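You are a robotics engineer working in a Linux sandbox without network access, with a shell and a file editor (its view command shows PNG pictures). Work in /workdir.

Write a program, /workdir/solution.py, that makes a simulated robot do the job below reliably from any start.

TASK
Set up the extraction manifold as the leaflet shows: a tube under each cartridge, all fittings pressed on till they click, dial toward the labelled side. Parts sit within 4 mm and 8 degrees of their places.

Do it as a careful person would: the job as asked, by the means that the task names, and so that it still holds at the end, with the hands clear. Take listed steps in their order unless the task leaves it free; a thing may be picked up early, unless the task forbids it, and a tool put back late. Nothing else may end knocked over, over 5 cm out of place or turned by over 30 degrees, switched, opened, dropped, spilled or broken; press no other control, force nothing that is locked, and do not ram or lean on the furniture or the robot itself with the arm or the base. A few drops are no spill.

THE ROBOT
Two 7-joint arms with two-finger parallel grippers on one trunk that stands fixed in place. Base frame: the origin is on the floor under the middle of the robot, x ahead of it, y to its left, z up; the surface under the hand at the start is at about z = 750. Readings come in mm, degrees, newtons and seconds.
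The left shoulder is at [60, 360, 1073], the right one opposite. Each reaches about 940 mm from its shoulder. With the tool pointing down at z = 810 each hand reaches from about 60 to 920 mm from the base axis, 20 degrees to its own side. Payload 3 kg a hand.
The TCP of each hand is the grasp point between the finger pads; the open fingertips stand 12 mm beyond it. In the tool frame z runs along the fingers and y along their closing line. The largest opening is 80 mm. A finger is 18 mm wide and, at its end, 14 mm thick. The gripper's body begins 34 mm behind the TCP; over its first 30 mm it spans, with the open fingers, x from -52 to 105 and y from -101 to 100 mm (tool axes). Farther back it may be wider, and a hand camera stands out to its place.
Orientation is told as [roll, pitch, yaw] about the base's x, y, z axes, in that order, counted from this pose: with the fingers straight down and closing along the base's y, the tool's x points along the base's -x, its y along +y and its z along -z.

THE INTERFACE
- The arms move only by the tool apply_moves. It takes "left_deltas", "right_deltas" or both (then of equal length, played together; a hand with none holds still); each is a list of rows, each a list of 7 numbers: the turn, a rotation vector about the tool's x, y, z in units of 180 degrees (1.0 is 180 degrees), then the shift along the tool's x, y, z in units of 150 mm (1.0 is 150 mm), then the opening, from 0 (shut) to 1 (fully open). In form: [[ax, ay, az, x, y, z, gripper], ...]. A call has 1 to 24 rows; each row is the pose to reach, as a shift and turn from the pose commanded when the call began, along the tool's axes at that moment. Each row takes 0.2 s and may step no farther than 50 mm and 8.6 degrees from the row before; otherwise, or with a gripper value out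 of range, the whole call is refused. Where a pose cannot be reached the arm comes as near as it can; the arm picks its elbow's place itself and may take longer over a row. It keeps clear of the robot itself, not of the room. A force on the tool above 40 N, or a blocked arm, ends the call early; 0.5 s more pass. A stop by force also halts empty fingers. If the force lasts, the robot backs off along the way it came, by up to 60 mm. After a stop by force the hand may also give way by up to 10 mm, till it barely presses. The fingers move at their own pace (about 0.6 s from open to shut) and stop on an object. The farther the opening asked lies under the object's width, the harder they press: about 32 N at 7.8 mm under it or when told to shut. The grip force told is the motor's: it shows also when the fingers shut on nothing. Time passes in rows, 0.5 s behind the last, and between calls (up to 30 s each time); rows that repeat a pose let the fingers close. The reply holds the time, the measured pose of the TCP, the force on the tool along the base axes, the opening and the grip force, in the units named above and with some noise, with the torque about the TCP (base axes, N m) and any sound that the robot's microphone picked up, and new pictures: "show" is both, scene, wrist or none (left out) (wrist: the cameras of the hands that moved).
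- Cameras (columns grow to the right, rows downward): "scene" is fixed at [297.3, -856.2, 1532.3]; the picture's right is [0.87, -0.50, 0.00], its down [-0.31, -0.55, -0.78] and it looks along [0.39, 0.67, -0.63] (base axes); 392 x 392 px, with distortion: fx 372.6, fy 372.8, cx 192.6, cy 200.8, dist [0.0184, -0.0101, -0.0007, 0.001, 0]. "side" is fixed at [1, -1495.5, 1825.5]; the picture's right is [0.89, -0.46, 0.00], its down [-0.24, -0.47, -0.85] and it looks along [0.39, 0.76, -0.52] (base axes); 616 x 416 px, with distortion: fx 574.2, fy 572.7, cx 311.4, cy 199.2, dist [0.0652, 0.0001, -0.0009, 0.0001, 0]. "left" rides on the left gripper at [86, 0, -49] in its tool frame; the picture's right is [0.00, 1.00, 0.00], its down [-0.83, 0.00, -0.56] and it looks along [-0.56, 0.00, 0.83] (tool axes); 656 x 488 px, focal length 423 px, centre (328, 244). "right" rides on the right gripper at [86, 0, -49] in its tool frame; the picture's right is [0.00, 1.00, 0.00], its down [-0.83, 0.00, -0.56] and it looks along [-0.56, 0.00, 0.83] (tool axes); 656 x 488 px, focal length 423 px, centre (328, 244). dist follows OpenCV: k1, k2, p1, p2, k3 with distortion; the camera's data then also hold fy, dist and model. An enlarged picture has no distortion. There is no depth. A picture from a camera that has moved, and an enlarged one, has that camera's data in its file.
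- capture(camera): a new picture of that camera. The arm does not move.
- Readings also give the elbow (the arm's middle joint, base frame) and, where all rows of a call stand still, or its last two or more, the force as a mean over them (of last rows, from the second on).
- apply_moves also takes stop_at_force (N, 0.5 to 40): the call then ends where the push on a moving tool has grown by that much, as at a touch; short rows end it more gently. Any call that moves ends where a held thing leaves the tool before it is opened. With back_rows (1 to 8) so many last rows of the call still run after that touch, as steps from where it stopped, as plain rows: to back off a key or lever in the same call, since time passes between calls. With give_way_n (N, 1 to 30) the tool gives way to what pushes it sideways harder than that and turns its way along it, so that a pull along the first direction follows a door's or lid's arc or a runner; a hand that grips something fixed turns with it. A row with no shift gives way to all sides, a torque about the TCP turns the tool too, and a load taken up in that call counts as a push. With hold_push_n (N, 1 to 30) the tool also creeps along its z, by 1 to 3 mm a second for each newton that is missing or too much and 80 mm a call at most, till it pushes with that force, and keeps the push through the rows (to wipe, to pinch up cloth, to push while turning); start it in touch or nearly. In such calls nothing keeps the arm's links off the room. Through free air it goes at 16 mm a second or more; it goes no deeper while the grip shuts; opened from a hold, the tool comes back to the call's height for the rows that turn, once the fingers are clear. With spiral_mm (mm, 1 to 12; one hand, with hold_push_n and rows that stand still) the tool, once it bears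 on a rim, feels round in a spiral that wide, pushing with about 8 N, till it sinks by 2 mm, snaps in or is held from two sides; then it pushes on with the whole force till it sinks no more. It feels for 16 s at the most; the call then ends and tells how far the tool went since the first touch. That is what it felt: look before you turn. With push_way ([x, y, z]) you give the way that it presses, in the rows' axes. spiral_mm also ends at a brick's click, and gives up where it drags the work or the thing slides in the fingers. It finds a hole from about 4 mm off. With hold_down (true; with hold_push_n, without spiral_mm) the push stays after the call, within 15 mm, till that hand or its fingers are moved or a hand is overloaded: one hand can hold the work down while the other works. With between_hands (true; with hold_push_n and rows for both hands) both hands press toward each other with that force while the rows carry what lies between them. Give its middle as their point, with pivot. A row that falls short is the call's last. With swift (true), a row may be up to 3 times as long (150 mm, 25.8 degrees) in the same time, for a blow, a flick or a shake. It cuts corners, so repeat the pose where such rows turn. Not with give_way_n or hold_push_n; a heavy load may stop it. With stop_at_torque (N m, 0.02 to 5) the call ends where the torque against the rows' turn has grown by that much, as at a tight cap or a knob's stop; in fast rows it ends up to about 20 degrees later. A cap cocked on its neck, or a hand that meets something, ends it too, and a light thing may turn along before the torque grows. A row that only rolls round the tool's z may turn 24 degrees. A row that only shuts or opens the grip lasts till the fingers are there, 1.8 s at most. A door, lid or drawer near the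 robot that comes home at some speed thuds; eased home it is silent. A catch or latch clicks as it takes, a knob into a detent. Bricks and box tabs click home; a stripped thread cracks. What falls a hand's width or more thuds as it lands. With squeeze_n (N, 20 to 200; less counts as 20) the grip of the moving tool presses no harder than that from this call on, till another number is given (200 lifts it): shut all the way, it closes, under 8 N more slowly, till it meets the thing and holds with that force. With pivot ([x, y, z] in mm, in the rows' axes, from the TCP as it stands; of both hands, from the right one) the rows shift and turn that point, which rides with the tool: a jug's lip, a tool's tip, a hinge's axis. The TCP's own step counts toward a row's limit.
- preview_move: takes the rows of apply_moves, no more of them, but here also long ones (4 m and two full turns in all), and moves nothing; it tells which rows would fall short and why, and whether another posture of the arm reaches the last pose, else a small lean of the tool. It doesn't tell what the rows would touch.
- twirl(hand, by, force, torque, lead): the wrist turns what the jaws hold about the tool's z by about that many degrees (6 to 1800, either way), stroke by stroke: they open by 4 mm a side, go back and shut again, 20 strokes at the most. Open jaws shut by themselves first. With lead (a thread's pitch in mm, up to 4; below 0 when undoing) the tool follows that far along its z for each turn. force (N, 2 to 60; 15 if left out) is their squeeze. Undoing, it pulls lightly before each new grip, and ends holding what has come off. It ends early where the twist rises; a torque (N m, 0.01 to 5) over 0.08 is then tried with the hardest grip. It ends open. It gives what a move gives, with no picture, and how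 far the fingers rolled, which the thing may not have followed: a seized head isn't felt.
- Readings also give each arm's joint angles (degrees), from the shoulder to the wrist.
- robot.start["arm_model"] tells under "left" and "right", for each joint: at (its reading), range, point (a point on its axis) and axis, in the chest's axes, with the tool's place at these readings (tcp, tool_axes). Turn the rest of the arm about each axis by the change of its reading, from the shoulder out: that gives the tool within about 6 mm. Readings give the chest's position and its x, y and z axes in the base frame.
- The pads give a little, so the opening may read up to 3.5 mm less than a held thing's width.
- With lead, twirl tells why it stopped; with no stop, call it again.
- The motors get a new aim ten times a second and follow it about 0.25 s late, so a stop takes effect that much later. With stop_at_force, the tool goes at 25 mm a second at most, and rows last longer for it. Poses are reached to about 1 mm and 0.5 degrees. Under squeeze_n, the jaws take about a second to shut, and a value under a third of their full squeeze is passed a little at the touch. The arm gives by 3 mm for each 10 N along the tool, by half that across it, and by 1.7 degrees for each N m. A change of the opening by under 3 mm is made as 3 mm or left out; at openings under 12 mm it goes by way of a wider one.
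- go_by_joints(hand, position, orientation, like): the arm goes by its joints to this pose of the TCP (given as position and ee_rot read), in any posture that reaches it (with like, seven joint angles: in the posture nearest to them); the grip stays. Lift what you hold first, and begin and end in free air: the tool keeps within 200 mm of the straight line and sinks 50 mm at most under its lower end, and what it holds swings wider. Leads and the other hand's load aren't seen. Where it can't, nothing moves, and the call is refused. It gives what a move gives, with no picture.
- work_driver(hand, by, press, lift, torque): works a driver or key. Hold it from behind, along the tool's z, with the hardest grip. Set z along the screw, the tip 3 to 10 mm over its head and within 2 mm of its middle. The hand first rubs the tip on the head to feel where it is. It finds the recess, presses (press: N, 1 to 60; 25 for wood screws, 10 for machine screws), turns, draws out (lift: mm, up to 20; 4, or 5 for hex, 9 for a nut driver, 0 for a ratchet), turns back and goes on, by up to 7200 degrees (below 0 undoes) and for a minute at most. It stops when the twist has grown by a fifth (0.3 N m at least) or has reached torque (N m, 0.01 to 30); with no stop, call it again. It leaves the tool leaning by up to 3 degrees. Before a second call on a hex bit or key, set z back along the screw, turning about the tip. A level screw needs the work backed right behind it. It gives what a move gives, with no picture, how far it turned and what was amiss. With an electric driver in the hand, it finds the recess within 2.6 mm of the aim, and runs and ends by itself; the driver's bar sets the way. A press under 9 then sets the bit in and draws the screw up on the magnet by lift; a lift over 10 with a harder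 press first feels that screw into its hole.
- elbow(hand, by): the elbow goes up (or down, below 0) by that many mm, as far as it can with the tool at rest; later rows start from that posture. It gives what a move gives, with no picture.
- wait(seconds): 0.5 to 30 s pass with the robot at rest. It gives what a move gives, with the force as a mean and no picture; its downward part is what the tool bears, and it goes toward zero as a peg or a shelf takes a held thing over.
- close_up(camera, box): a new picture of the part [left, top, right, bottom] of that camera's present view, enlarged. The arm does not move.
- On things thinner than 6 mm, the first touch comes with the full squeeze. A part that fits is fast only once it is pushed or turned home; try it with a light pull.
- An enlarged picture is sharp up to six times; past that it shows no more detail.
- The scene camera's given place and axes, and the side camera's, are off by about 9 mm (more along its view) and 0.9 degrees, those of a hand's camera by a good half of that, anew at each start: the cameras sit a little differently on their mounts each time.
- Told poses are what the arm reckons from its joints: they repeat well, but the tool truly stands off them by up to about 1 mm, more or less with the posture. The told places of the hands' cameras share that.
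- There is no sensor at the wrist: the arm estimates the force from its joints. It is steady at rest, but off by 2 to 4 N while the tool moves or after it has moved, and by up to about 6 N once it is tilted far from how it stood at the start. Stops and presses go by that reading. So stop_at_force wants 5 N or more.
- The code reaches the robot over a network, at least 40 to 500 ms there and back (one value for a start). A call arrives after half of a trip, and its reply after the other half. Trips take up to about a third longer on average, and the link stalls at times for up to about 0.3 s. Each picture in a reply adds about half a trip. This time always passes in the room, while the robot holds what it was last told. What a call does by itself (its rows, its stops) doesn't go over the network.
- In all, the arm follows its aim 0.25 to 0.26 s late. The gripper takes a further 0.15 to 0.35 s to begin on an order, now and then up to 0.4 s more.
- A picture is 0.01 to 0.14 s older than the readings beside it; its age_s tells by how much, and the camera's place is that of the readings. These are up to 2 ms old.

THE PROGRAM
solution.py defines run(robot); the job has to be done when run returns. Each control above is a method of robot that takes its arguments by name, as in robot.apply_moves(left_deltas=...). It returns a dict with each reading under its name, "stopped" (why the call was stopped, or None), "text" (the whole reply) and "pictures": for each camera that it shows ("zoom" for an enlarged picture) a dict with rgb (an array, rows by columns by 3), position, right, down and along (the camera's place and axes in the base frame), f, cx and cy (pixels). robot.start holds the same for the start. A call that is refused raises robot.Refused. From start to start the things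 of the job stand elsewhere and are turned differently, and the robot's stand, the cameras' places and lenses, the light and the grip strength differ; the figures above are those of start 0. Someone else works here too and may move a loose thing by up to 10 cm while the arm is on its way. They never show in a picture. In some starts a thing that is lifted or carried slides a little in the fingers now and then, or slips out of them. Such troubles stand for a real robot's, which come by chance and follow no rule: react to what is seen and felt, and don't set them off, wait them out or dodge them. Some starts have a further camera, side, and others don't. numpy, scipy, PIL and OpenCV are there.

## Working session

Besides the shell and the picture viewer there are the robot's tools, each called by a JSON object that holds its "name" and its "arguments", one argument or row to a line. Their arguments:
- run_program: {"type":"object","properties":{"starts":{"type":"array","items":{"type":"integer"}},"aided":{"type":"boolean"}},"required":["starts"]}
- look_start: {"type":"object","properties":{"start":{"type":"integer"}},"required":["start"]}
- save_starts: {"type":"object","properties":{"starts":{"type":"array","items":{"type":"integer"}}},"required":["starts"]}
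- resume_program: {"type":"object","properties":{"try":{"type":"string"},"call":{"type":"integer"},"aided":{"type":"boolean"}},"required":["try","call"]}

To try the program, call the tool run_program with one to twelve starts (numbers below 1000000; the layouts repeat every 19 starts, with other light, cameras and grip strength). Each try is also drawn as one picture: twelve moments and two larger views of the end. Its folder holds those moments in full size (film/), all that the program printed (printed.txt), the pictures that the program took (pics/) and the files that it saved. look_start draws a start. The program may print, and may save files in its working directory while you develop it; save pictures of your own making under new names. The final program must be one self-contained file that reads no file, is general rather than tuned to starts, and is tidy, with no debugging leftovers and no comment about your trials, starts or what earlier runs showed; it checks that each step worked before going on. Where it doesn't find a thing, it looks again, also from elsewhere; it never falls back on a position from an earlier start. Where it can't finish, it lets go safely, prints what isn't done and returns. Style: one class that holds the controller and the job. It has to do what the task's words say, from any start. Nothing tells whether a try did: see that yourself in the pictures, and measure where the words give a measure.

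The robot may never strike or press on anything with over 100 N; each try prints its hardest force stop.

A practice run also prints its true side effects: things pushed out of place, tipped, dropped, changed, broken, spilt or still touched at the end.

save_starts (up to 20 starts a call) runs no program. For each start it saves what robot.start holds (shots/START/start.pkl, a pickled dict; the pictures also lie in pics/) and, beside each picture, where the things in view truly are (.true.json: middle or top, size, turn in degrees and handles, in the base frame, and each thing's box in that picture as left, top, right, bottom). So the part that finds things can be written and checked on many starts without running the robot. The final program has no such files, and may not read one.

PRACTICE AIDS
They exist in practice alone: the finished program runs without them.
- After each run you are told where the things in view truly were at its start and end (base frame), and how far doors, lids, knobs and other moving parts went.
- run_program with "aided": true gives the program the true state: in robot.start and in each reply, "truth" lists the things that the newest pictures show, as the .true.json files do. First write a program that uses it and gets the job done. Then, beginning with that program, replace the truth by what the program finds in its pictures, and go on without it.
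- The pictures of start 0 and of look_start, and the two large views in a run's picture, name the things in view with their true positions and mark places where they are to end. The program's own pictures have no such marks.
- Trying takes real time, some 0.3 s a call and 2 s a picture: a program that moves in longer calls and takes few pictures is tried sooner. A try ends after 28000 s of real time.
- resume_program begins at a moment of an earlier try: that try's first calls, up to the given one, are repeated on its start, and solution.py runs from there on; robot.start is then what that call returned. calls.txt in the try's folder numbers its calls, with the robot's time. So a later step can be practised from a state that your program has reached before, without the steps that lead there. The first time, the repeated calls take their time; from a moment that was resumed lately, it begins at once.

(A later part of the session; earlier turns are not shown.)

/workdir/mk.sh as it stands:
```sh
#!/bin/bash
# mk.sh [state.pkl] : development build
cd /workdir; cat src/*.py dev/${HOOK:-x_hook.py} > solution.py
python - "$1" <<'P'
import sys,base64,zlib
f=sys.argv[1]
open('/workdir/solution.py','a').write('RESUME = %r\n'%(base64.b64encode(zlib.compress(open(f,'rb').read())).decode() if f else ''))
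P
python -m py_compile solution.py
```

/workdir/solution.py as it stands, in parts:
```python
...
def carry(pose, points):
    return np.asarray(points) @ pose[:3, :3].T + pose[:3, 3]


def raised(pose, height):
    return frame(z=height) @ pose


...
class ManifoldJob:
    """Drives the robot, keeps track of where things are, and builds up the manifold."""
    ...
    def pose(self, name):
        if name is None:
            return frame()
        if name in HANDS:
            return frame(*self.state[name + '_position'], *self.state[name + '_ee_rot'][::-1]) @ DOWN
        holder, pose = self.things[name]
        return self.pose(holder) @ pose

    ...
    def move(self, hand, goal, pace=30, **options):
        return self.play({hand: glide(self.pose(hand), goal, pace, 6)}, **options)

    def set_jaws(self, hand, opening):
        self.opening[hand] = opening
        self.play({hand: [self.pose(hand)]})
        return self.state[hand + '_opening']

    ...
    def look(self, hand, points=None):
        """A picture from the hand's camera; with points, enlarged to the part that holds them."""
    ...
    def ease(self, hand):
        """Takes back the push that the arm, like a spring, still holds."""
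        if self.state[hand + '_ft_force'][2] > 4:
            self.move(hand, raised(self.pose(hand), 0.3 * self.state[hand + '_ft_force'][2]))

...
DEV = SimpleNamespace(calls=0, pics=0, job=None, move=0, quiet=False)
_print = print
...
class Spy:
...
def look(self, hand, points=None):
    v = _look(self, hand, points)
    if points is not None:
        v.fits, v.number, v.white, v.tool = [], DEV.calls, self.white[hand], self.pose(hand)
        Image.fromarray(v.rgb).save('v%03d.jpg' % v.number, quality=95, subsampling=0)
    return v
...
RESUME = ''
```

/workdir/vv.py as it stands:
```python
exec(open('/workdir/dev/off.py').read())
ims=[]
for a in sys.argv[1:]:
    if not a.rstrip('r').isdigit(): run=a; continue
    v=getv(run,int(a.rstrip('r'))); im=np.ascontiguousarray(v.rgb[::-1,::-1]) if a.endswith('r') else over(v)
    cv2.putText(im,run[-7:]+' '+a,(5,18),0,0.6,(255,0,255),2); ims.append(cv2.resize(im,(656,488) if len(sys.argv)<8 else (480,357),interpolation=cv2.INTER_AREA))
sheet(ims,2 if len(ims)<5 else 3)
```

{"name": "run_program", "arguments": {
  "starts": [3,4,5,6]
}}

```text
start 3: the program ran to its end; ended at 509 s after 242 calls; force stops 2, the hardest at 81 N; side effects: spe lid is still touched; picture: runs/015_start3/film.png
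truly, at the start (base frame, mm): glass manifold tank middle [666.0, -155.0, 811.0], turned -88.0 degrees; white tube carrier middle [577.0, -438.0, 805.0], turned -89.0 degrees; white manifold lid middle [692.0, -437.0, 775.0], turned -89.0 degrees; amber test tube middle [696.0, 244.0, 804.0], turned -90.0 degrees; amber test tube middle [696.0, 202.0, 804.0], turned -90.0 degrees; amber test tube middle [696.0, 160.0, 804.0], turned -90.0 degrees; amber test tube middle [696.0, 118.0, 804.0], turned -90.0 degrees; amber test tube middle [696.0, 76.0, 804.0], turned -90.0 degrees; blue stopcock middle [515.0, 240.0, 755.0], turned -2.0 degrees; green sorbent cartridge middle [464.0, 268.0, 759.0], turned 99.0 degrees; blue stopcock middle [553.0, -116.0, 755.0], turned 116.0 degrees; green sorbent cartridge middle [474.0, 129.0, 759.0], turned 50.0 degrees; blue stopcock middle [465.0, 29.0, 755.0], turned -19.0 degrees; green sorbent cartridge middle [630.0, 160.0, 792.0], turned -90.0 degrees; blue stopcock middle [511.0, -44.0, 755.0], turned 131.0 degrees; green sorbent cartridge middle [630.0, 118.0, 792.0], turned -90.0 degrees
truly, at the end (base frame, mm): glass manifold tank middle [679.0, -118.0, 811.0], turned -93.0 degrees; white tube carrier middle [677.0, -127.0, 809.0], turned -93.0 degrees; white manifold lid middle [678.0, -129.0, 885.0], turned -93.0 degrees; amber test tube middle [674.0, -180.0, 812.0], turned -95.0 degrees; amber test tube middle [676.0, -152.0, 812.0], turned -94.0 degrees; amber test tube middle [678.0, -102.0, 812.0], turned -122.0 degrees; amber test tube middle [679.0, -74.0, 812.0], turned -119.0 degrees; amber test tube middle [681.0, -45.0, 812.0], turned -85.0 degrees; blue stopcock middle [515.0, 240.0, 755.0], turned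 -2.0 degrees; green sorbent cartridge middle [464.0, 268.0, 759.0], turned 99.0 degrees; blue stopcock middle [553.0, -116.0, 755.0], turned 116.0 degrees; green sorbent cartridge middle [474.0, 129.0, 759.0], turned 50.0 degrees; blue stopcock middle [668.0, -62.0, 887.0], turned -61.0 degrees; green sorbent cartridge middle [630.0, 160.0, 792.0], turned -90.0 degrees; blue stopcock middle [511.0, -44.0, 755.0], turned 131.0 degrees; green sorbent cartridge middle [630.0, 118.0, 792.0], turned -90.0 degrees
TROUBLE step 7 call 139 ('the stopcock was missed')
TROUBLE step 7 call 190 ('the left arm was stopped on its way: stopped in row 3 (left hand): the force on the tool passed its limit at 40 N (the readings are from
TROUBLE step 7 call 224 ('the stopcock is not where it should be')
FAILED step 7 RuntimeError('the right arm was stopped on its way: stopped in row 12 (right hand): the force on the tool passed its limit at 81 N (the readings are from after the stop); the commanded pose is now the

start 4: the program ran to its end; ended at 296 s after 156 calls; force stops 0; side effects: spe tap4 is still touched; picture: runs/015_start4/film.png
truly, at the start (base frame, mm): glass manifold tank middle [566.0, -205.0, 811.0], turned -90.0 degrees; white tube carrier middle [467.0, -526.0, 805.0], turned -93.0 degrees; white manifold lid middle [582.0, -532.0, 775.0], turned -93.0 degrees; amber test tube middle [596.0, 194.0, 804.0], turned -90.0 degrees; amber test tube middle [596.0, 152.0, 804.0], turned -90.0 degrees; amber test tube middle [596.0, 110.0, 804.0], turned -90.0 degrees; amber test tube middle [596.0, 68.0, 804.0], turned -90.0 degrees; amber test tube middle [596.0, 26.0, 804.0], turned -90.0 degrees; blue stopcock middle [385.0, 25.0, 755.0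], turned 14.0 degrees; green sorbent cartridge middle [369.0, 78.0, 759.0], turned 30.0 degrees; blue stopcock middle [379.0, 143.0, 755.0], turned -44.0 degrees; green sorbent cartridge middle [443.0, 236.0, 759.0], turned -153.0 degrees; blue stopcock middle [418.0, -73.0, 755.0], turned 18.0 degrees; green sorbent cartridge middle [530.0, 110.0, 792.0], turned -90.0 degrees; blue stopcock middle [481.0, -91.0, 755.0], turned 164.0 degrees; green sorbent cartridge middle [530.0, 68.0, 792.0], turned -90.0 degrees
truly, at the end (base frame, mm): glass manifold tank middle [568.0, -197.0, 811.0], turned -90.0 degrees; white tube carrier middle [568.0, -209.0, 809.0], turned -91.0 degrees; white manifold lid middle [569.0, -209.0, 885.0], turned -90.0 degrees; amber test tube middle [567.0, -263.0, 812.0], turned -92.0 degrees; amber test tube middle [568.0, -234.0, 812.0], turned -91.0 degrees; amber test tube middle [568.0, -184.0, 812.0], turned -91.0 degrees; amber test tube middle [569.0, -156.0, 812.0], turned -91.0 degrees; amber test tube middle [569.0, -128.0, 812.0], turned -75.0 degrees; blue stopcock middle [385.0, 25.0, 755.0], turned 14.0 degrees; green sorbent cartridge middle [369.0, 78.0, 759.0], turned 30.0 degrees; blue stopcock middle [379.0, 143.0, 755.0], turned -44.0 degrees; green sorbent cartridge middle [443.0, 236.0, 759.0], turned -153.0 degrees; blue stopcock middle [418.0, -73.0, 755.0], turned 18.0 degrees; green sorbent cartridge middle [530.0, 110.0, 792.0], turned -90.0 degrees; blue stopcock middle [481.0, -91.0, 755.0], turned 164.0 degrees; green sorbent cartridge middle [530.0, 68.0, 792.0], turned -90.0 degrees
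TROUBLE step 7 call 146 ('the stopcock does not go in')
TROUBLE step 7 call 150 ('the lid is not where it was')
TROUBLE step 7 call 154 ('the lid is not where it was')
FAILED step 7 RuntimeError('the lid is not where it was')

start 5: the program ran to its end; ended at 240 s after 160 calls; force stops 0; side effects: spe tap4 is still touched; picture: runs/015_start5/film.png
truly, at the start (base frame, mm): glass manifold tank middle [617.0, -87.0, 811.0], turned -94.0 degrees; white tube carrier middle [525.0, -395.0, 805.0], turned -95.0 degrees; white manifold lid middle [639.0, -404.0, 775.0], turned -95.0 degrees; amber test tube middle [646.0, 294.0, 804.0], turned -90.0 degrees; amber test tube middle [646.0, 252.0, 804.0], turned -90.0 degrees; amber test tube middle [646.0, 210.0, 804.0], turned -90.0 degrees; amber test tube middle [646.0, 168.0, 804.0], turned -90.0 degrees; amber test tube middle [646.0, 126.0, 804.0], turned -90.0 degrees; blue stopcock middle [446.0, 257.0, 755.0], turned 95.0 degrees; green sorbent cartridge middle [607.0, 350.0, 759.0], turned -165.0 degrees; blue stopcock middle [395.0, 185.0, 755.0], turned 167.0 degrees; green sorbent cartridge middle [442.0, 87.0, 759.0], turned -49.0 degrees; blue stopcock middle [445.0, -15.0, 755.0], turned 14.0 degrees; green sorbent cartridge middle [580.0, 210.0, 792.0], turned -90.0 degrees; blue stopcock middle [465.0, 129.0, 755.0], turned -17.0 degrees; green sorbent cartridge middle [580.0, 168.0, 792.0], turned -90.0 degrees
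truly, at the end (base frame, mm): glass manifold tank middle [617.0, -87.0, 811.0], turned -94.0 degrees; white tube carrier middle [615.0, -98.0, 809.0], turned -94.0 degrees; white manifold lid middle [616.0, -98.0, 885.0], turned -94.0 degrees; amber test tube middle [612.0, -150.0, 812.0], turned -139.0 degrees; amber test tube middle [613.0, -123.0, 812.0], turned -124.0 degrees; amber test tube middle [617.0, -72.0, 812.0], turned -124.0 degrees; amber test tube middle [619.0, -45.0, 812.0], turned -94.0 degrees; amber test tube middle [621.0, -17.0, 812.0], turned -94.0 degrees; blue stopcock middle [446.0, 257.0, 755.0], turned 95.0 degrees; green sorbent cartridge middle [607.0, 350.0, 759.0], turned -165.0 degrees; blue stopcock middle [448.0, 188.0, 755.0], turned -178.0 degrees; green sorbent cartridge middle [442.0, 87.0, 759.0], turned -49.0 degrees; blue stopcock middle [445.0, -15.0, 755.0], turned 14.0 degrees; green sorbent cartridge middle [580.0, 210.0, 792.0], turned -90.0 degrees; blue stopcock middle [465.0, 129.0, 755.0], turned -17.0 degrees; green sorbent cartridge middle [580.0, 168.0, 792.0], turned -90.0 degrees
TROUBLE step 7 call 134 ('the stopcock was missed')

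start 6: the program ran to its end; ended at 399 s after 220 calls; force stops 0; side effects: spe tap2 is still touched; picture: runs/015_start6/film.png
truly, at the start (base frame, mm): glass manifold tank middle [623.0, -220.0, 811.0], turned -94.0 degrees; white tube carrier middle [516.0, -510.0, 805.0], turned -90.0 degrees; white manifold lid middle [631.0, -509.0, 775.0], turned -90.0 degrees; amber test tube middle [646.0, 194.0, 804.0], turned -90.0 degrees; amber test tube middle [646.0, 152.0, 804.0], turned -90.0 degrees; amber test tube middle [646.0, 110.0, 804.0], turned -90.0 degrees; amber test tube middle [646.0, 68.0, 804.0], turned -90.0 degrees; amber test tube middle [646.0, 26.0, 804.0], turned -90.0 degrees; blue stopcock middle [424.0, 232.0, 755.0], turned -141.0 degrees; green sorbent cartridge middle [626.0, 273.0, 759.0], turned 165.0 degrees; blue stopcock middle [493.0, 262.0, 755.0], turned 131.0 degrees; green sorbent cartridge middle [439.0, -203.0, 759.0], turned -167.0 degrees; blue stopcock middle [436.0, 160.0, 755.0], turned -20.0 degrees; green sorbent cartridge middle [580.0, 110.0, 792.0], turned -90.0 degrees; blue stopcock middle [553.0, 272.0, 755.0], turned -88.0 degrees; green sorbent cartridge middle [580.0, 68.0, 792.0], turned -90.0 degrees
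truly, at the end (base frame, mm): glass manifold tank middle [628.0, -228.0, 811.0], turned -100.0 degrees; white tube carrier middle [627.0, -239.0, 809.0], turned -100.0 degrees; white manifold lid middle [627.0, -239.0, 885.0], turned -100.0 degrees; amber test tube middle [617.0, -293.0, 812.0], turned -85.0 degrees; amber test tube middle [622.0, -264.0, 812.0], turned -100.0 degrees; amber test tube middle [631.0, -215.0, 812.0], turned -99.0 degrees; amber test tube middle [636.0, -186.0, 812.0], turned -85.0 degrees; amber test tube middle [641.0, -159.0, 812.0], turned -85.0 degrees; blue stopcock middle [424.0, 232.0, 755.0], turned -141.0 degrees; green sorbent cartridge middle [626.0, 273.0, 759.0], turned 165.0 degrees; blue stopcock middle [493.0, 262.0, 755.0], turned 131.0 degrees; green sorbent cartridge middle [439.0, -203.0, 759.0], turned -167.0 degrees; blue stopcock middle [635.0, -160.0, 922.0], turned -82.0 degrees; green sorbent cartridge middle [580.0, 110.0, 792.0], turned -90.0 degrees; blue stopcock middle [553.0, 272.0, 755.0], turned -88.0 degrees; green sorbent cartridge middle [580.0, 68.0, 792.0], turned -90.0 degrees
TROUBLE step 7 call 150 ('the stopcock does not go in')
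TROUBLE step 7 call 158 ('the stopcock does not go in')
TROUBLE step 7 call 172 ('the stopcock is not where it should be')
FAILED step 7 RuntimeError('the stopcock does not go in')
```

```bash
cd /workdir && cat > lg.sh <<'E'
#!/bin/bash
# lg.sh run from to : log lines between two call numbers
awk -v a=$2 -v b=$3 '{ if (match($0,/#[0-9]+/)) n=substr($0,RSTART+1,RLENGTH-1)+0; else if ($1=="MOVE") n=$3+0; if (n>=a && n<=b) print }' /workdir/runs/$1/log.txt | sed -e "s/; the commanded pose now lies on the row's line, as far along as the tool got//; s/{'swift': True}/sw/; s/'stop_at_force': /F/; s/ (right hand)//; s/ (left hand)//; s/, 'push_way': \[[^]]*\]//; s/  */ /g; s/ apply//" | grep -v '^TEXT' | cut -c1-${W:-170}
E
chmod +x lg.sh; ./lg.sh 015_start4 34 46; echo ....; ./lg.sh 015_start4 104 147; grep -E "TEXT|sound" runs/015_start*/log.txt | grep -v "went since" | cut -c1-250| head
```

```text
 #34 t74 r n10 sw p[595.4 26.4 904. ] F[-0.5 -1.4 -1. ] o26.9 g0 
 fit v35 tube 0.73 d[-0.1 0.5 0.1] r[-0.3 0.2 -0.2]
 #36 t76 r n3 p[596.1 26.7 869.7] F[-0.7 -1. -1.7] o26.9 g0 
 #37 t78 r n5 {F10} p[596.3 26.2 844. ] F[ 0.5 0.6 -1.4] o26.9 g0 
 #38 t79 r n1 p[596.2 26.3 844.2] F[ 0.5 0.5 -1.4] o15.0 g31 
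 #39 t83 r n14 sw p[ 566. -134.2 926.4] F[-0.2 -0.3 -0.4] o15.0 g31 
 fit v40 tube 0.70 d[-0.2 0.8 -0.6] r[ 0.6 0.2 -0. ]
 #41 t85 r n2 p[ 566.5 -135.1 915.3] F[-0.1 -1.1 -1. ] o15.0 g31 
 fit v42 tube 0.70 d[-0.1 0. 0.7] r[-0. 0.1 -0. ]
 #43 t89 r n13 {F8} p[ 567. -134.1 852.2] F[-0.7 -0.8 0.2] o15.0 g30 stopped in row 13: FORCE 
 height 0.6
 height 0.6
 #44 t91 r n1 p[ 567. -134. 852.2] F[-0.7 -0.7 0.1] o25.9 g0 
 #45 t92 r n4 p[ 566.8 -134.4 896.9] F[-0.9 0.2 -3.1] o25.9 g0 
 fit v46 tube 0.70 d[ 0.2 0. -0. ] r[ 0. 0.1 -0. ]
MOVE call 46 t92 step 2: tube 2 right 90/0>90/-0 to carrier [ 0. 53. 4.] cost 0.6
....
 #104 t198 r n3 p[ 582.9 -531.2 821.6] F[-0.1 0.5 -1.3] o26.2 g0 
 #105 t200 r n5 {F10} p[ 583.3 -531.7 795.5] F[-1.4 -1.7 -1.5] o26.2 g0 
 #106 t202 r n1 p[ 583.2 -531.9 795.7] F[-1. -1.2 -1.4] o17.9 g31 
 #107 t206 r n14 sw p[ 566.9 -215. 929.1] F[ 0.3 -0.1 -3.8] o17.9 g31 
 fit v108 lid 0.80 d[-0. -0.2 -0.3] r[-0.1 0.1 -0.5]
 #109 t207 r n2 p[ 567. -215.4 917.9] F[-0.1 -0.4 -4.3] o17.9 g31 
 fit v110 lid 0.82 d[-0.2 0.2 0.2] r[0.2 0.2 0.2]
 #111 t210 r n3 {F8} p[ 567.4 -215.5 905.6] F[-0.4 -0.8 -3.3] o17.9 g31 stopped in row 3: FORCE 
 height 1.0
 height 1.0
 #112 t211 r n1 p[ 567.4 -215.5 905.8] F[-0.4 -0.5 -0.9] o25.9 g0 
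 #113 t213 r n4 p[ 567.1 -215.5 950.7] F[-0.4 -0.8 -2.5] o25.9 g0 
 fit v114 lid 0.68 d[ 0.9 -0. 0. ] r[ 0. -0. -0.1]
MOVE call 114 t213 step 7: stopcock 2 right 102/50>92/-40 to rack [ 0. 42. 5.] cost 5.5
 #115 t216 r n2 sw p[ 567. -215.5 950.5] F[-0.6 -0.8 -2.3] o21.8 g0 
 #116 t218 r go_by n0 p[ 392.2 -235.9 878.8] F[ 2.3 -2.7 0.4] o21.8 g0 
 #117 t219 r n3 p[ 392.6 -237.6 804.3] F[ 0.4 -3.9 1.9] o21.8 g0 
 fit v118 stopcock 0.75 d[-0.1 0.3 -0. ] r[0. 0.1 0.1]
 fit v118 stopcock 0.66 d[-0.1 0.3 -0. ] r[0.1 0. 0.1]
 fit v118 stopcock 0.58 d[-0.1 0.2 0.1] r[ 0.3 0. -0.1]
 fit v118 stopcock 0.58 d[-0.1 0.2 0.1] r[ 0.2 0. -0. ]
 #119 t221 r n3 p[ 396.9 -261.7 781.7] F[ 1. -2.8 1.9] o21.8 g0 
 #120 t224 r n5 {F10} p[ 402.2 -282. 765.2] F[ 0.7 -3.1 1.2] o21.8 g0 
 #121 t225 r n1 p[ 402.2 -282. 765.2] F[ 1.4 -3.4 0.9] o10.9 g31 
 #122 t227 r n6 sw p[ 402. -281.2 900.2] F[ 1.9 -2.9 0.7] o10.9 g31 
 #123 t231 r go_by n0 p[462.2 17. 900.4] F[-0.7 0.1 -1.8] o10.9 g31 
 #124 t232 r n2 p[462.3 16.1 842. ] F[ 0.1 -0.2 -1.5] o10.9 g31 
 fit v125 stopcock 0.74 d[-0.4 0.1 0.5] r[ 0.5 0.5 -0.4]
 fit v125 rack 0.50 d[0.1 1.3 0.3] r[ 0. -0. 0.]
 #126 t235 r n5 p[462. 17.9 800.6] F[-0.6 0.4 -1.8] o10.9 g31 
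 fit v127 stopcock 0.70 d[0.9 0.7 0. ] r[ 0.8 -1.5 1.4]
 fit v127 rack 0.50 d[0.1 1.4 0.5] r[ 0. -0. 0.]
 #128 t237 r n3 {F8} p[462.5 18.1 790.4] F[-0.7 0.2 -1.7] o10.9 g31 stopped in row 3: FORCE 
 height 1.2
 height 1.2
 #129 t239 r n1 p[462.5 18.1 790.3] F[-0.7 0.5 -2.3] o21.8 g0 
 #130 t240 r n4 p[462.4 18.7 834.9] F[ 0.1 0.5 -2.8] o21.8 g0 
 fit v131 stopcock 0.77 d[0. 2.1 0.7] r[0.2 0.2 1.3]
MOVE call 131 t240 step 7: stopcock 2 right 46/-0>60/-0 to lid [ 0. 81. 20.] cost 0.2
 #132 t242 r n2 sw p[462.6 18.2 835.1] F[ 0.2 0.4 -2.7] o21.8 g0 
 #133 t246 r go_by n0 p[462.5 28.1 854.5] F[ 0. -1. -1.6] o21.8 g0 
 #134 t247 r n1 p[461.7 27.7 853.5] F[ 0.7 -0.5 -1.5] o21.8 g0 
 fit v135 stopcock 0.85 d[ 0.1 -1. 0. ] r[-0.3 -0.1 2.1]
 #136 t249 r n3 p[461.5 26.3 818.3] F[-0.6 -0.3 -0.1] o21.8 g0 
 #137 t251 r n5 {F10} p[462.6 26.7 794.2] F[ 0.4 -0.3 -0.7] o21.8 g0 
 #138 t253 r n1 p[462.4 26.7 794.1] F[ 0.2 -0.4 -0.6] o10.9 g31 
 #139 t256 r n12 sw p[ 569.3 -134.7 943.5] F[-0.8 -1.5 -0.5] o10.9 g31 
 fit v140 stopcock 0.83 d[0.7 0.3 0.8] r[ 0.6 -0.7 1. ]
 fit v140 lid 0.83 d[-0.3 0.9 0.2] r[ 0. -0. -0.]
 #141 t258 r n2 p[ 566.6 -133.2 932.8] F[-0.4 -1.5 -1.1] o10.9 g31 
 fit v142 stopcock 0.82 d[ 0.1 -0.3 -0.4] r[-0.3 -0. 0.2]
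 fit v142 lid 0.83 d[-0.3 0.7 0.3] r[ 0. -0. -0.]
 #143 t260 r n3 {F8} p[ 567.1 -132.9 928.5] F[-0.3 0.5 -0.4] o10.9 g31 stopped in row 3: FORCE 
 height 7.2
 #144 t278 r n4 {'hold_push_n': 8, 'spiral_mm': 4} p[ 567.5 -133.8 926.8] F[-2.6 3.6 4.3] o10.9 g31 {'the right tool went since the first touch': [0.3, -0.9, -1.6]}
 #145 t279 r n1 p[ 567.4 -133.7 926.8] F[-2.1 3.8 2.1] o10.9 g31 
 height 5.5
 height 5.5
 #146 t280 r n1 p[ 567.8 -136.1 942.4] F[-1.2 -1.8 -2.9] o10.9 g31 
TROUBLE step 7 call 146 ('the stopcock does not go in')
 found {'tube': 5, 'cartridge': 5, 'stopcock': 5, 'plug': 1, 'gauge': 1, 'rack': 1, 'tank': 1, 'lid': 1, 'carrier': 1}
MOVE call 146 t280 step 7: stopcock 2 right 58/1>59/0 to lid [ 0. 81. 20.] cost 0.0
 #147 t282 r n6 sw p[ 566.4 -133.8 943.8] F[-0.7 0. -2.5] o10.9 g31 
 fit v148 stopcock 0.41 d[0. 0.2 0.5] r[ 0.3 -0.1 -0.2]
 fit v148 stopcock 0.73 d[ 7.8 13.3 -2.3] r[ 23.8 -14.3 -0.3]
```

```bash
cd /workdir && cat > dev/x_push.py <<'E'
def run(robot):
    job = ManifoldJob.__new__(ManifoldJob)
    DEV.calls, st = pickle.loads(zlib.decompress(base64.b64decode(RESUME)))
    vars(job).update(st, robot=Spy(robot), state=robot.start, tries=collections.Counter())
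    job.opening['right'] = 0
    start = job.pose('right')
    for k in range(16):
        job.state = job.robot.apply_moves(right_deltas=[[0, 0, 0, 0, 0, 1.2 / 150, 0]] * 2)
        if job.state['right_ft_force'][2] > 34: break
    _print(job.state['text'][-600:])
    job.ease('right'); job.ease('right')
    job.set_jaws('right', 22); job.move('right', raised(job.pose('right'), 45))
    v = job.look('right', carry(start, [(0, -30, 30), (0, 30, -20)]))
E
./mk.sh runs/015_start4/state0131.pkl; cat dev/x_push.py >> solution.py; ./lg.sh 015_start5 112 165 | grep -v "fit.*stopcock 0.[0-6]" | head -70
```

```text
 #112 t173 r n13 sw p[ 640.6 -404.8 856.9] F[-0.3 -1.6 -0.9] o26.2 g0 
 fit v113 lid 0.82 d[ 0.1 0.1 -0. ] r[-0. 0. 0.]
 #114 t174 r n3 p[ 638.3 -404.9 820.4] F[-0.5 -0.3 0.4] o26.2 g0 
 #115 t176 r n5 {F10} p[ 639.7 -403.9 796.5] F[ 1.6 -1.2 -0.8] o26.2 g0 
 #116 t177 r n1 p[ 639.6 -404. 796.4] F[ 0.4 -0.8 1.4] o17.8 g34 
 #117 t180 r n14 sw p[616.2 -97.9 929.7] F[ 0.1 0.3 -3.6] o17.8 g34 
 fit v118 lid 0.79 d[-0.1 -0.3 -0.5] r[-0.2 0.2 -0.2]
 #119 t182 r n2 p[616.1 -98.4 918.9] F[ 1.2 -0.5 -2.2] o17.8 g33 
 fit v120 lid 0.82 d[ 0.1 0. -0. ] r[ 0.1 -0.1 0.1]
 #121 t183 r n3 {F8} p[616.6 -98.5 906.3] F[1.1 0.2 0.5] o17.8 g34 
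 height 0.2
 height 0.2
 #122 t185 r n1 p[616.7 -98.3 904.1] F[ 1.5 -1. 0.3] o25.8 g0 
 #123 t186 r n4 p[616. -98.4 949.4] F[ 1.1 -1.5 -1.4] o25.8 g0 
 fit v124 lid 0.83 d[ 0.7 -0.5 0. ] r[ 0. -0. 0.2]
MOVE call 124 t186 step 7: stopcock 2 left 77/45>-58/-45 to rack [ 0. 126. 5.] cost 7.3
 #125 t190 r n14 sw p[ 329. -519. 1098.] F[ 2.2 -1.3 -1.6] o25.8 g0 
 #126 t191 l n2 sw p[ 333.5 481. 1099. ] F[-0.8 -0.5 -1.4] o21.8 g0 
 #127 t194 l go_by n0 p[411.7 241.2 807.7] F[-0.3 -1.5 1. ] o21.8 g0 
 #128 t194 l n1 p[412.7 242.2 808.2] F[ 0.6 -1.6 -0.1] o21.8 g0 
 fit v129 stopcock 0.79 d[-0.4 0.5 -0. ] r[ 0. -0. 0.1]
 #130 t196 l n3 p[405.6 217.3 783.5] F[ 1.7 -2. 0.1] o21.8 g0 
 #131 t198 l n5 {F10} p[402.6 200. 766.3] F[ 0.6 -1.3 0.9] o21.8 g0 
 #132 t199 l n1 p[402.6 200. 766.3] F[ 0.7 -1.2 0.9] o0.0 g27 
 #133 t200 l n1 p[402.6 200. 766.3] F[ 0.6 -1.3 0.9] o22.1 g0 
 #134 t201 l n3 p[411.9 241.9 807.3] F[ 1.4 -1.7 -0.1] o22.1 g0 
TROUBLE step 7 call 134 ('the stopcock was missed')
 #135 t202 l n4 sw p[411.6 242.3 837.8] F[-0.3 -2.7 -0.2] o22.1 g0 
 #136 t205 l go_by n0 p[ 329.6 480.2 1100.3] F[ 0.9 -1.4 -0.3] o22.1 g0 
 #137 t206 l n1 p[ 329.7 480.1 1100.3] F[ 1.9 -1.1 0.3] o22.1 g0 
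 #138 t207 l n6 sw p[ 459.3 148.8 1109.5] F[ 0. -1.6 1.2] o80.0 g0 
 #141 t209 l n6 sw p[ 542.1 314.4 1064.2] F[-0.2 -0.4 0.9] o80.0 g0 
 #144 t212 l n7 sw p[ 613.6 109.6 1045.7] F[ 0.6 -0.7 0.5] o80.0 g0 
 #147 t214 l n6 sw p[ 545.4 21.7 1059.6] F[-0.1 0.8 0.9] o80.0 g0 
 #150 t222 r n10 sw p[ 330.2 -519.7 1100. ] F[ 1.3 -1.2 -1. ] o79.5 g0 
 found {'tube': 5, 'cartridge': 5, 'stopcock': 5, 'plug': 1, 'gauge': 1, 'rack': 1, 'tank': 1, 'lid': 1, 'carrier': 1}
MOVE call 150 t222 step 7: stopcock 4 right -179/50>17/-40 to rack [0. 0. 5.] cost 4.8
 #151 t226 l n16 sw p[ 329.9 479.7 1101.2] F[ 0.5 -2.3 0.2] o80.0 g0 
 #152 t228 r n2 sw p[ 330.1 -519.7 1100. ] F[ 0.8 -0.9 -0.9] o22.4 g0 
 #153 t233 r go_by n0 p[441.3 353.9 804.5] F[-0.1 -2.7 -0.2] o22.4 g0 
 #154 t233 r n1 p[439.7 354. 803. ] F[ 1.1 -0.8 0. ] o22.4 g0 
 fit v155 stopcock 0.76 d[-0.3 0.2 -0. ] r[ 0. 0.1 -0.4]
 #156 t235 r n3 p[466.6 355.4 781.9] F[ 0.9 -1.7 -1.2] o22.4 g0 
 #157 t237 r n5 {F10} p[486.5 355. 765.8] F[ 1.1 -1.6 -0.4] o22.4 g0 
 #158 t238 r n1 p[486.5 355. 765.7] F[ 1.1 -1.4 0. ] o10.9 g34 
 #159 t240 r n5 sw p[486.8 355.8 875.6] F[ 0.6 -2.2 -1.8] o10.9 g34 
```

{"name": "resume_program", "arguments": {
  "try": "015_start4",
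  "call": 143
}}

```text
start 4: the program ran to its end; ended at 286 s after 21 calls; force stops 0; side effects: none; picture: runs/016_start4/film.png
truly, at the start (base frame, mm): glass manifold tank middle [566.0, -205.0, 811.0], turned -90.0 degrees; white tube carrier middle [467.0, -526.0, 805.0], turned -93.0 degrees; white manifold lid middle [582.0, -532.0, 775.0], turned -93.0 degrees; amber test tube middle [596.0, 194.0, 804.0], turned -90.0 degrees; amber test tube middle [596.0, 152.0, 804.0], turned -90.0 degrees; amber test tube middle [596.0, 110.0, 804.0], turned -90.0 degrees; amber test tube middle [596.0, 68.0, 804.0], turned -90.0 degrees; amber test tube middle [596.0, 26.0, 804.0], turned -90.0 degrees; blue stopcock middle [385.0, 25.0, 755.0], turned 14.0 degrees; green sorbent cartridge middle [369.0, 78.0, 759.0], turned 30.0 degrees; blue stopcock middle [379.0, 143.0, 755.0], turned -44.0 degrees; green sorbent cartridge middle [443.0, 236.0, 759.0], turned -153.0 degrees; blue stopcock middle [418.0, -73.0, 755.0], turned 18.0 degrees; green sorbent cartridge middle [530.0, 110.0, 792.0], turned -90.0 degrees; blue stopcock middle [481.0, -91.0, 755.0], turned 164.0 degrees; green sorbent cartridge middle [530.0, 68.0, 792.0], turned -90.0 degrees
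truly, at the end (base frame, mm): glass manifold tank middle [566.0, -205.0, 811.0], turned -90.0 degrees; white tube carrier middle [567.0, -216.0, 809.0], turned -90.0 degrees; white manifold lid middle [566.0, -215.0, 885.0], turned -90.0 degrees; amber test tube middle [566.0, -269.0, 812.0], turned -91.0 degrees; amber test tube middle [566.0, -241.0, 812.0], turned -90.0 degrees; amber test tube middle [566.0, -191.0, 812.0], turned -90.0 degrees; amber test tube middle [567.0, -164.0, 812.0], turned -90.0 degrees; amber test tube middle [567.0, -136.0, 812.0], turned -75.0 degrees; blue stopcock middle [385.0, 25.0, 755.0], turned 14.0 degrees; green sorbent cartridge middle [369.0, 78.0, 759.0], turned 30.0 degrees; blue stopcock middle [379.0, 143.0, 755.0], turned -44.0 degrees; green sorbent cartridge middle [443.0, 236.0, 759.0], turned -153.0 degrees; blue stopcock middle [418.0, -73.0, 755.0], turned 18.0 degrees; green sorbent cartridge middle [530.0, 110.0, 792.0], turned -90.0 degrees; blue stopcock middle [481.0, -91.0, 755.0], turned 164.0 degrees; green sorbent cartridge middle [530.0, 68.0, 792.0], turned -90.0 degrees
.05]
left_opening: 80.0
left_grip_force: 0.0
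left_joint angles: [8.4, -54.5, -26.2, 154.9, -21.6, 77.4, -2.8]
left_elbow: [-147.1, 426.9, 1317.0]
right_position: [568.1, -132.6, 921.7]
right_ee_rot: [0.1, 0.3, 58.9]
right_ft_force: [-5.4, -2.9, 24.4]
right_torque: [0.03, 0.15, 0.08]
right_opening: 10.9
right_grip_force: 30.9
right_joint angles: [27.8, 13.5, -3.7, 124.9, 1.2, 42.0, -35.6]
right_elbow: [198.9, -293.0, 1361.1]
right joints allow a turn about the tool's z of: [160.0, -180.0]
chest position: [-0.7, -0.1, 1073.0]
chest axes: [[1.0, 0.0, 0.0006], [0.0, 1.0, 0.0], [-0.0006, 0.0, 1.0]]
```

```bash
cd /workdir && cat runs/016_start4/log.txt | cut -c1-220; python vv.py 015_start5 129 129r 015_start4 142r; python -c "
from PIL import Image; import glob
a=Image.open('/workdir/v.png'); b=Image.open(sorted(glob.glob('/workdir/runs/016_start4/v*.jpg'))[-1]).rotate(180); a.paste(b,(656,488)); a.save('/workdir/v.png')"
```

```text
   #132 t261 r apply n2  p[ 567.2 -132.8  928.6] F[-1.5 -0.3  2.3] o10.9 g31  
   #133 t263 r apply n2  p[ 567.2 -132.8  928.3] F[-2.2 -0.5  4.2] o10.9 g31  
   #134 t264 r apply n2  p[ 567.3 -132.8  927.9] F[-2.9 -0.9  6.2] o10.9 g31  
   #135 t265 r apply n2  p[ 567.4 -132.8  927.9] F[-3.  -1.   6.7] o10.9 g31  
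   #136 t266 r apply n2  p[ 567.3 -132.8  926.6] F[-0.8 -0.4  7.9] o10.9 g31  
   #137 t268 r apply n2  p[ 567.8 -132.5  926.1] F[-1.2 -0.7  9.1] o10.9 g31  
   #138 t269 r apply n2  p[ 567.7 -132.5  926.1] F[-1.4 -0.9 10.3] o10.9 g31  
   #139 t270 r apply n2  p[ 567.7 -132.5  925.6] F[-1.9 -1.4 12.4] o10.9 g31  
   #140 t271 r apply n2  p[ 567.7 -132.9  922. ] F[ 0.4 -0.3  6.8] o10.9 g31  {'heard': 'snap'}
   #141 t272 r apply n2  p[ 567.7 -132.9  922. ] F[-0.7 -0.7 10.2] o10.9 g31  
   #142 t274 r apply n2  p[ 567.7 -132.9  921.9] F[-1.3 -1.1 12.1] o10.9 g31  
   #143 t275 r apply n2  p[ 567.8 -132.9  921.9] F[-2.  -1.4 14.1] o10.9 g31  
   #144 t276 r apply n2  p[ 567.8 -132.9  921.9] F[-2.8 -1.8 16.2] o10.9 g31  
   #145 t277 r apply n2  p[ 567.9 -132.9  921.8] F[-3.5 -2.1 18.3] o10.9 g31  
   #146 t279 r apply n2  p[ 567.9 -132.8  921.8] F[-4.2 -2.5 20.3] o10.9 g31  
   #147 t280 r apply n2  p[ 568.1 -132.6  921.7] F[-5.4 -2.9 24.4] o10.9 g31  
   #148 t281 r apply n1  p[ 568.  -132.6  921.8] F[ 0.1 -0.4  7.9] o10.9 g31  
   #149 t282 r apply n1  p[ 568.  -132.6  921.8] F[1.2 0.2 4.1] o10.9 g30  
   #150 t284 r apply n1  p[ 567.8 -132.7  921.9] F[-0.1  0.  -1.6] o21.8 g0  
   #151 t285 r apply n3  p[ 566.2 -132.8  963.5] F[ 0.1 -0.8 -2.2] o21.8 g0  
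```

View /workdir/v.png

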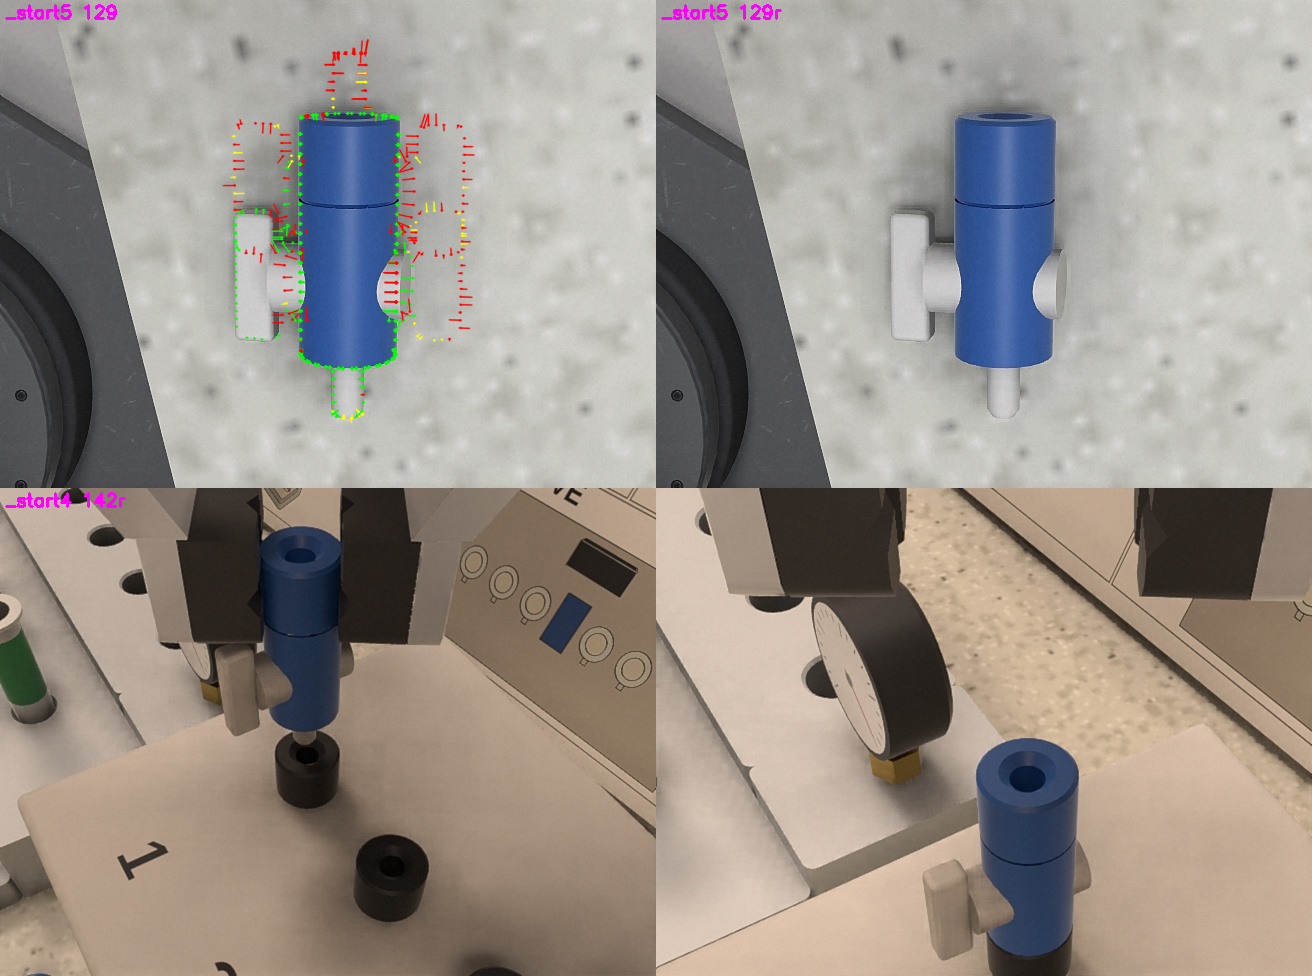

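```bash
cd /workdir && ./lg.sh 015_start3 124 142 | grep -v "fit.*stopcock 0.[0-6]"; echo ...; W=230 ./lg.sh 015_start3 155 191 | grep -v "fit.*stopcock 0.[0-6]"; echo ...;  W=230 ./lg.sh 015_start3 222 245 | grep -v "fit.*stopcock 0.[0-6]"
```

```text
 #124 t251 r n13 sw p[ 668.1 -166.3 929. ] F[-1. -0.3 -4.8] o17.6 g34 
 fit v125 lid 0.79 d[-0.2 -0. -0.2] r[-0. 0.2 0. ]
 #126 t253 r n2 p[ 666.6 -167.1 918.7] F[-3. -0.1 -3.8] o17.6 g35 
 fit v127 lid 0.78 d[0.2 0.1 0.2] r[ 0.1 -0.3 0.1]
 #128 t255 r n3 {F8} p[ 666.8 -166.3 906.1] F[-1.8 -0.6 1.2] o17.8 g34 
 height 1.0
 height 1.0
 #129 t257 r n1 p[ 666.7 -166.3 906.2] F[-2. -0.3 -1.3] o25.7 g0 
 #130 t259 r n4 p[ 666.7 -166.2 947.9] F[-1.8 0.9 -2.4] o25.7 g0 
 fit v131 lid 0.68 d[0.5 0.7 0. ] r[-0. -0. -0.2]
MOVE call 131 t259 step 7: stopcock 1 left -109/50>2/-40 to rack [0. 0. 5.] cost 4.5
 #132 t263 r n14 sw p[ 329.4 -519.6 1098.7] F[ 0.4 -0.1 -0.9] o25.7 g0 
 #133 t268 l n15 sw p[444. -29.2 805.4] F[0.6 0.2 0.2] o22.1 g0 
 fit v134 stopcock 0.78 d[-1. -0.3 -0. ] r[-0. 0. 0.1]
 #135 t270 l n3 p[452.3 -2.6 781.4] F[ 0.6 -0.5 -1.2] o22.1 g0 
 #136 t272 l n5 {F10} p[457.6 14.5 765. ] F[-0.7 0. -1.6] o22.1 g0 
 #137 t273 l n1 p[457.5 14.4 765.1] F[-0.7 0. -1.7] o0.0 g24 
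 #138 t275 l n1 p[457.6 14.4 765.1] F[-0.7 0. -1.7] o22.0 g0 
 #139 t276 l n3 p[443. -28.2 804.2] F[ 1.6 -0.2 -2.6] o22.0 g0 
TROUBLE step 7 call 139 ('the stopcock was missed')
 #140 t278 l n4 sw p[443.2 -28.4 834.6] F[-0.5 -0.1 -2.3] o22.0 g0 
 #141 t281 l go_by n0 p[ 329.7 480.1 1099.9] F[ 0.8 -1.4 0. ] o22.0 g0 
 #142 t282 l n1 p[ 329.9 480.1 1100. ] F[ 0.4 -1.6 0.2] o22.0 g0 
...
 #155 t309 r n10 sw p[ 330.1 -519.4 1099.4] F[ 0. -1.2 0.2] o79.6 g0 
 found {'tube': 5, 'cartridge': 5, 'stopcock': 5, 'plug': 1, 'gauge': 1, 'rack': 1, 'tank': 0, 'lid': 1, 'carrier': 1}
MOVE call 155 t309 step 7: stopcock 2 left 87/50>-73/-41 to rack [ 0. 210. 5.] cost 169.7
 #156 t311 l n2 sw p[ 546. 20.9 1059.2] F[ 1.1 -1.6 -0.6] o22.0 g0 
 #157 t314 l go_by n0 p[582.6 377.7 803.8] F[ 1.7 -0.2 0.6] o22.0 g0 
 #158 t315 l n1 p[582.5 377.6 803.8] F[ 0.7 -0.6 2. ] o22.0 g0 
 fit v159 stopcock 0.76 d[-0.3 0.2 -0. ] r[ 0.1 -0.1 0.4]
 #160 t317 l n3 p[580.6 351.7 782. ] F[-0.2 -0.5 1. ] o22.0 g0 
 #161 t319 l n5 {F10} p[580. 332. 765.] F[ 1.5 -1.2 1.6] o22.0 g0 
 #162 t321 l n1 p[579.9 332.1 765. ] F[ 1.6 -0.9 0.6] o11.0 g34 
 #163 t326 l n21 sw p[560.1 253.8 842.9] F[ 0.6 -1.3 -1.2] o11.0 g34 
 fit v164 stopcock 0.71 d[-0. -0.3 -1.6] r[0.9 0.7 0.5]
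 fit v164 rack 0.31 d[-0.5 -0.6 0.1] r[ 0. -0. -0.]
 #165 t328 l n4 p[560.5 254.3 803. ] F[-0.6 -1.4 0.1] o11.0 g34 
 fit v166 stopcock 0.78 d[-0.4 0.1 0.3] r[-0.3 0.5 0.5]
 fit v166 rack 0.31 d[-0.6 -0.7 0.1] r[ 0. -0. -0.]
 #167 t331 l n3 {F8} p[559.6 254.2 791.7] F[ 1.3 -0.6 0.7] o11.0 g34 stopped in row 3: FORCE 
 height 0.8
 height 0.8
 #168 t332 l n1 p[559.6 254.2 791.7] F[ 1.6 -0.8 0. ] o22.0 g0 
 #169 t334 l n4 p[559.5 254.4 836.6] F[ 0.8 -1.3 -0.7] o22.0 g0 
 fit v170 stopcock 0.85 d[-0. -0.8 0.5] r[-0.1 -0.1 3.4]
MOVE call 170 t334 step 7: stopcock 4 left -120/50>-118/-40 to rack [ 0. 168. 5.] cost 169.6
 #171 t337 l n3 sw p[559.2 254.5 878.9] F[-0.1 -0.4 -1.1] o22.0 g0 
 #172 t340 l go_by n0 p[ 439.2 -114.7 879.2] F[-0.9 0.4 -0.6] o22.0 g0 
 #173 t342 l n3 p[ 440.6 -114.5 803.5] F[ 0.6 -0.5 -1.3] o22.0 g0 
 fit v174 stopcock 0.72 d[-1.6 -0.7 -0. ] r[-0. 0. 1.]
 #175 t344 l n3 p[451.2 -91.7 781.4] F[ 0.4 -0.6 -0.6] o22.0 g0 
 #176 t346 l n5 {F10} p[462.5 -76.3 765.3] F[ 0.6 0.1 -1.8] o22.0 g0 
 #177 t347 l n1 p[462. -75.8 765.3] F[-0.8 0.3 -2.1] o11.0 g34 
 #178 t350 l n6 sw p[461.5 -76.3 900.7] F[ 0.2 -0.9 -1.6] o11.0 g34 
 #179 t354 l go_by n0 p[567.5 211.6 900.3] F[-0.3 -1.8 -0.7] o11.0 g34 
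 #180 t355 l n2 p[567.5 210.7 843. ] F[0.4 0. 0.9] o11.0 g34 
 fit v181 stopcock 0.73 d[ 0.3 0.1 -0.2] r[ 0.2 -0.6 -0.4]
 fit v181 rack 0.50 d[-0.8 -0.3 0. ] r[ 0. -0. -0.]
 #182 t357 l n5 p[566.5 211.7 801.7] F[0.5 0. 0.3] o11.0 g34 
 fit v183 stopcock 0.75 d[0.6 0.3 0.3] r[ 0.2 -0.7 -0.3]
 fit v183 rack 0.48 d[-0.9 -0.5 0. ] r[ 0. 0. -0.]
 #184 t360 l n3 {F8} p[566.9 210.9 790.5] F[ 0.9 -0.9 2.3] o11.0 g34 stopped in row 3: FORCE 
 height 0.7
 height 0.7
 #185 t361 l n1 p[566.9 210.9 790.4] F[ 0.9 -0.8 1.5] o22.0 g0 
 #186 t363 l n4 p[566.4 210.6 835.8] F[ 0.2 -1.1 -0.2] o22.0 g0 
 fit v187 stopcock 0.79 d[-0.9 -0.7 0.5] r[-0.1 0. 4.4]
MOVE call 187 t363 step 7: stopcock 5 left 25/-0>-95/-0 to rack [-78.1 22.3 6. ] cost 0.6
 #188 t376 l n3 sw p[566.3 210.5 897.6] F[ 0. -0.1 -0.7] o22.0 g0 
 #189 t382 l go_by n0 p[ 567. -113.6 897.5] F[-0.2 -0.7 -1.7] o22.0 g0 
 #190 t383 l n3 p[ 566.2 -113. 847.5] F[ 0.6 0.2 -1.5] o22.0 g0 stopped in row 3: the force on the tool passed its limit at 40 N (the readings are from after the stop) {'stops so far': '1, the hardest at 40 N'}
TROUBLE step 7 call 190 ('the left arm was stopped on its way: stopped in row 3: the force on the tool passed its limit at 40 N (the readings are from
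 #191 t388 l n19 sw p[ 330.8 479.3 1100.2] F[-0.2 -0.6 -0.8] o22.0 g0 {'stops so far': '1, the hardest at 40 N'}
...
 #222 t465 l n1 p[668.7 -86.7 916.2] F[ 2.3 -1. 0.3] o22.0 g0 {'stops so far': '1, the hardest at 40 N'}
 #223 t467 l n4 p[669.3 -86.8 955.6] F[ 0. -0.4 -1.1] o22.0 g0 {'stops so far': '1, the hardest at 40 N'}
TROUBLE step 7 call 224 ('the stopcock is not where it should be')
 #225 t472 l n19 sw p[ 329.6 479.5 1098.9] F[ 1.5 -0.1 -0.3] o22.0 g0 {'stops so far': '1, the hardest at 40 N'}
 #226 t474 l n6 sw p[ 459.5 150.1 1110.6] F[ 0.1 -1.8 -0.6] o79.9 g0 {'stops so far': '1, the hardest at 40 N'}
 #229 t477 l n6 sw p[ 542.7 315. 1066. ] F[ 0.2 -1.5 -0.7] o79.9 g0 {'stops so far': '1, the hardest at 40 N'}
 #232 t480 l n7 sw p[ 611.6 109.5 1046.5] F[-0.1 0.1 -1. ] o79.9 g0 {'stops so far': '1, the hardest at 40 N'}
 #235 t484 l n6 sw p[ 546.5 20.2 1059.3] F[-0.5 -1.1 -0.3] o79.9 g0 {'stops so far': '1, the hardest at 40 N'}
 #238 t496 r n2 sw p[ 527.6 -515. 1067.4] F[-1. 1.2 -1.6] o79.6 g0 {'stops so far': '1, the hardest at 40 N'}
 #239 t499 r go_by n0 p[ 330. -520. 1099.8] F[-0.3 -1.7 -1.3] o79.6 g0 {'stops so far': '1, the hardest at 40 N'}
 #240 t500 r n1 p[ 330.3 -520. 1100.2] F[-1.3 -1.7 -1.5] o79.6 g0 {'stops so far': '1, the hardest at 40 N'}
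 found {'tube': 5, 'cartridge': 5, 'stopcock': 4, 'plug': 1, 'gauge': 1, 'rack': 1, 'tank': 0, 'lid': 1, 'carrier': 1}
MOVE call 240 t500 step 7: stopcock 4 right 24/45>107/-45 to rack [0. 0. 5.] cost 170.4
 #241 t505 l n16 sw p[ 330.4 479.6 1101.9] F[ 0.8 -0.5 -1.9] o79.9 g0 {'stops so far': '1, the hardest at 40 N'}
 #242 t509 r n15 sw p[ 641.7 -166. 897.4] F[ 0. 1.7 -0.6] o22.3 g0 stopped in row 12: the force on the tool passed its limit at 81 N (the readings are from after the stop) {'stops so far': '2, the hardest at 81 N'}
FAILED step 7 RuntimeError('the right arm was stopped on its way: stopped in row 12: the force on the tool passed its limit at 81 N (the readings are from after the stop); the commanded pose is now the 
```

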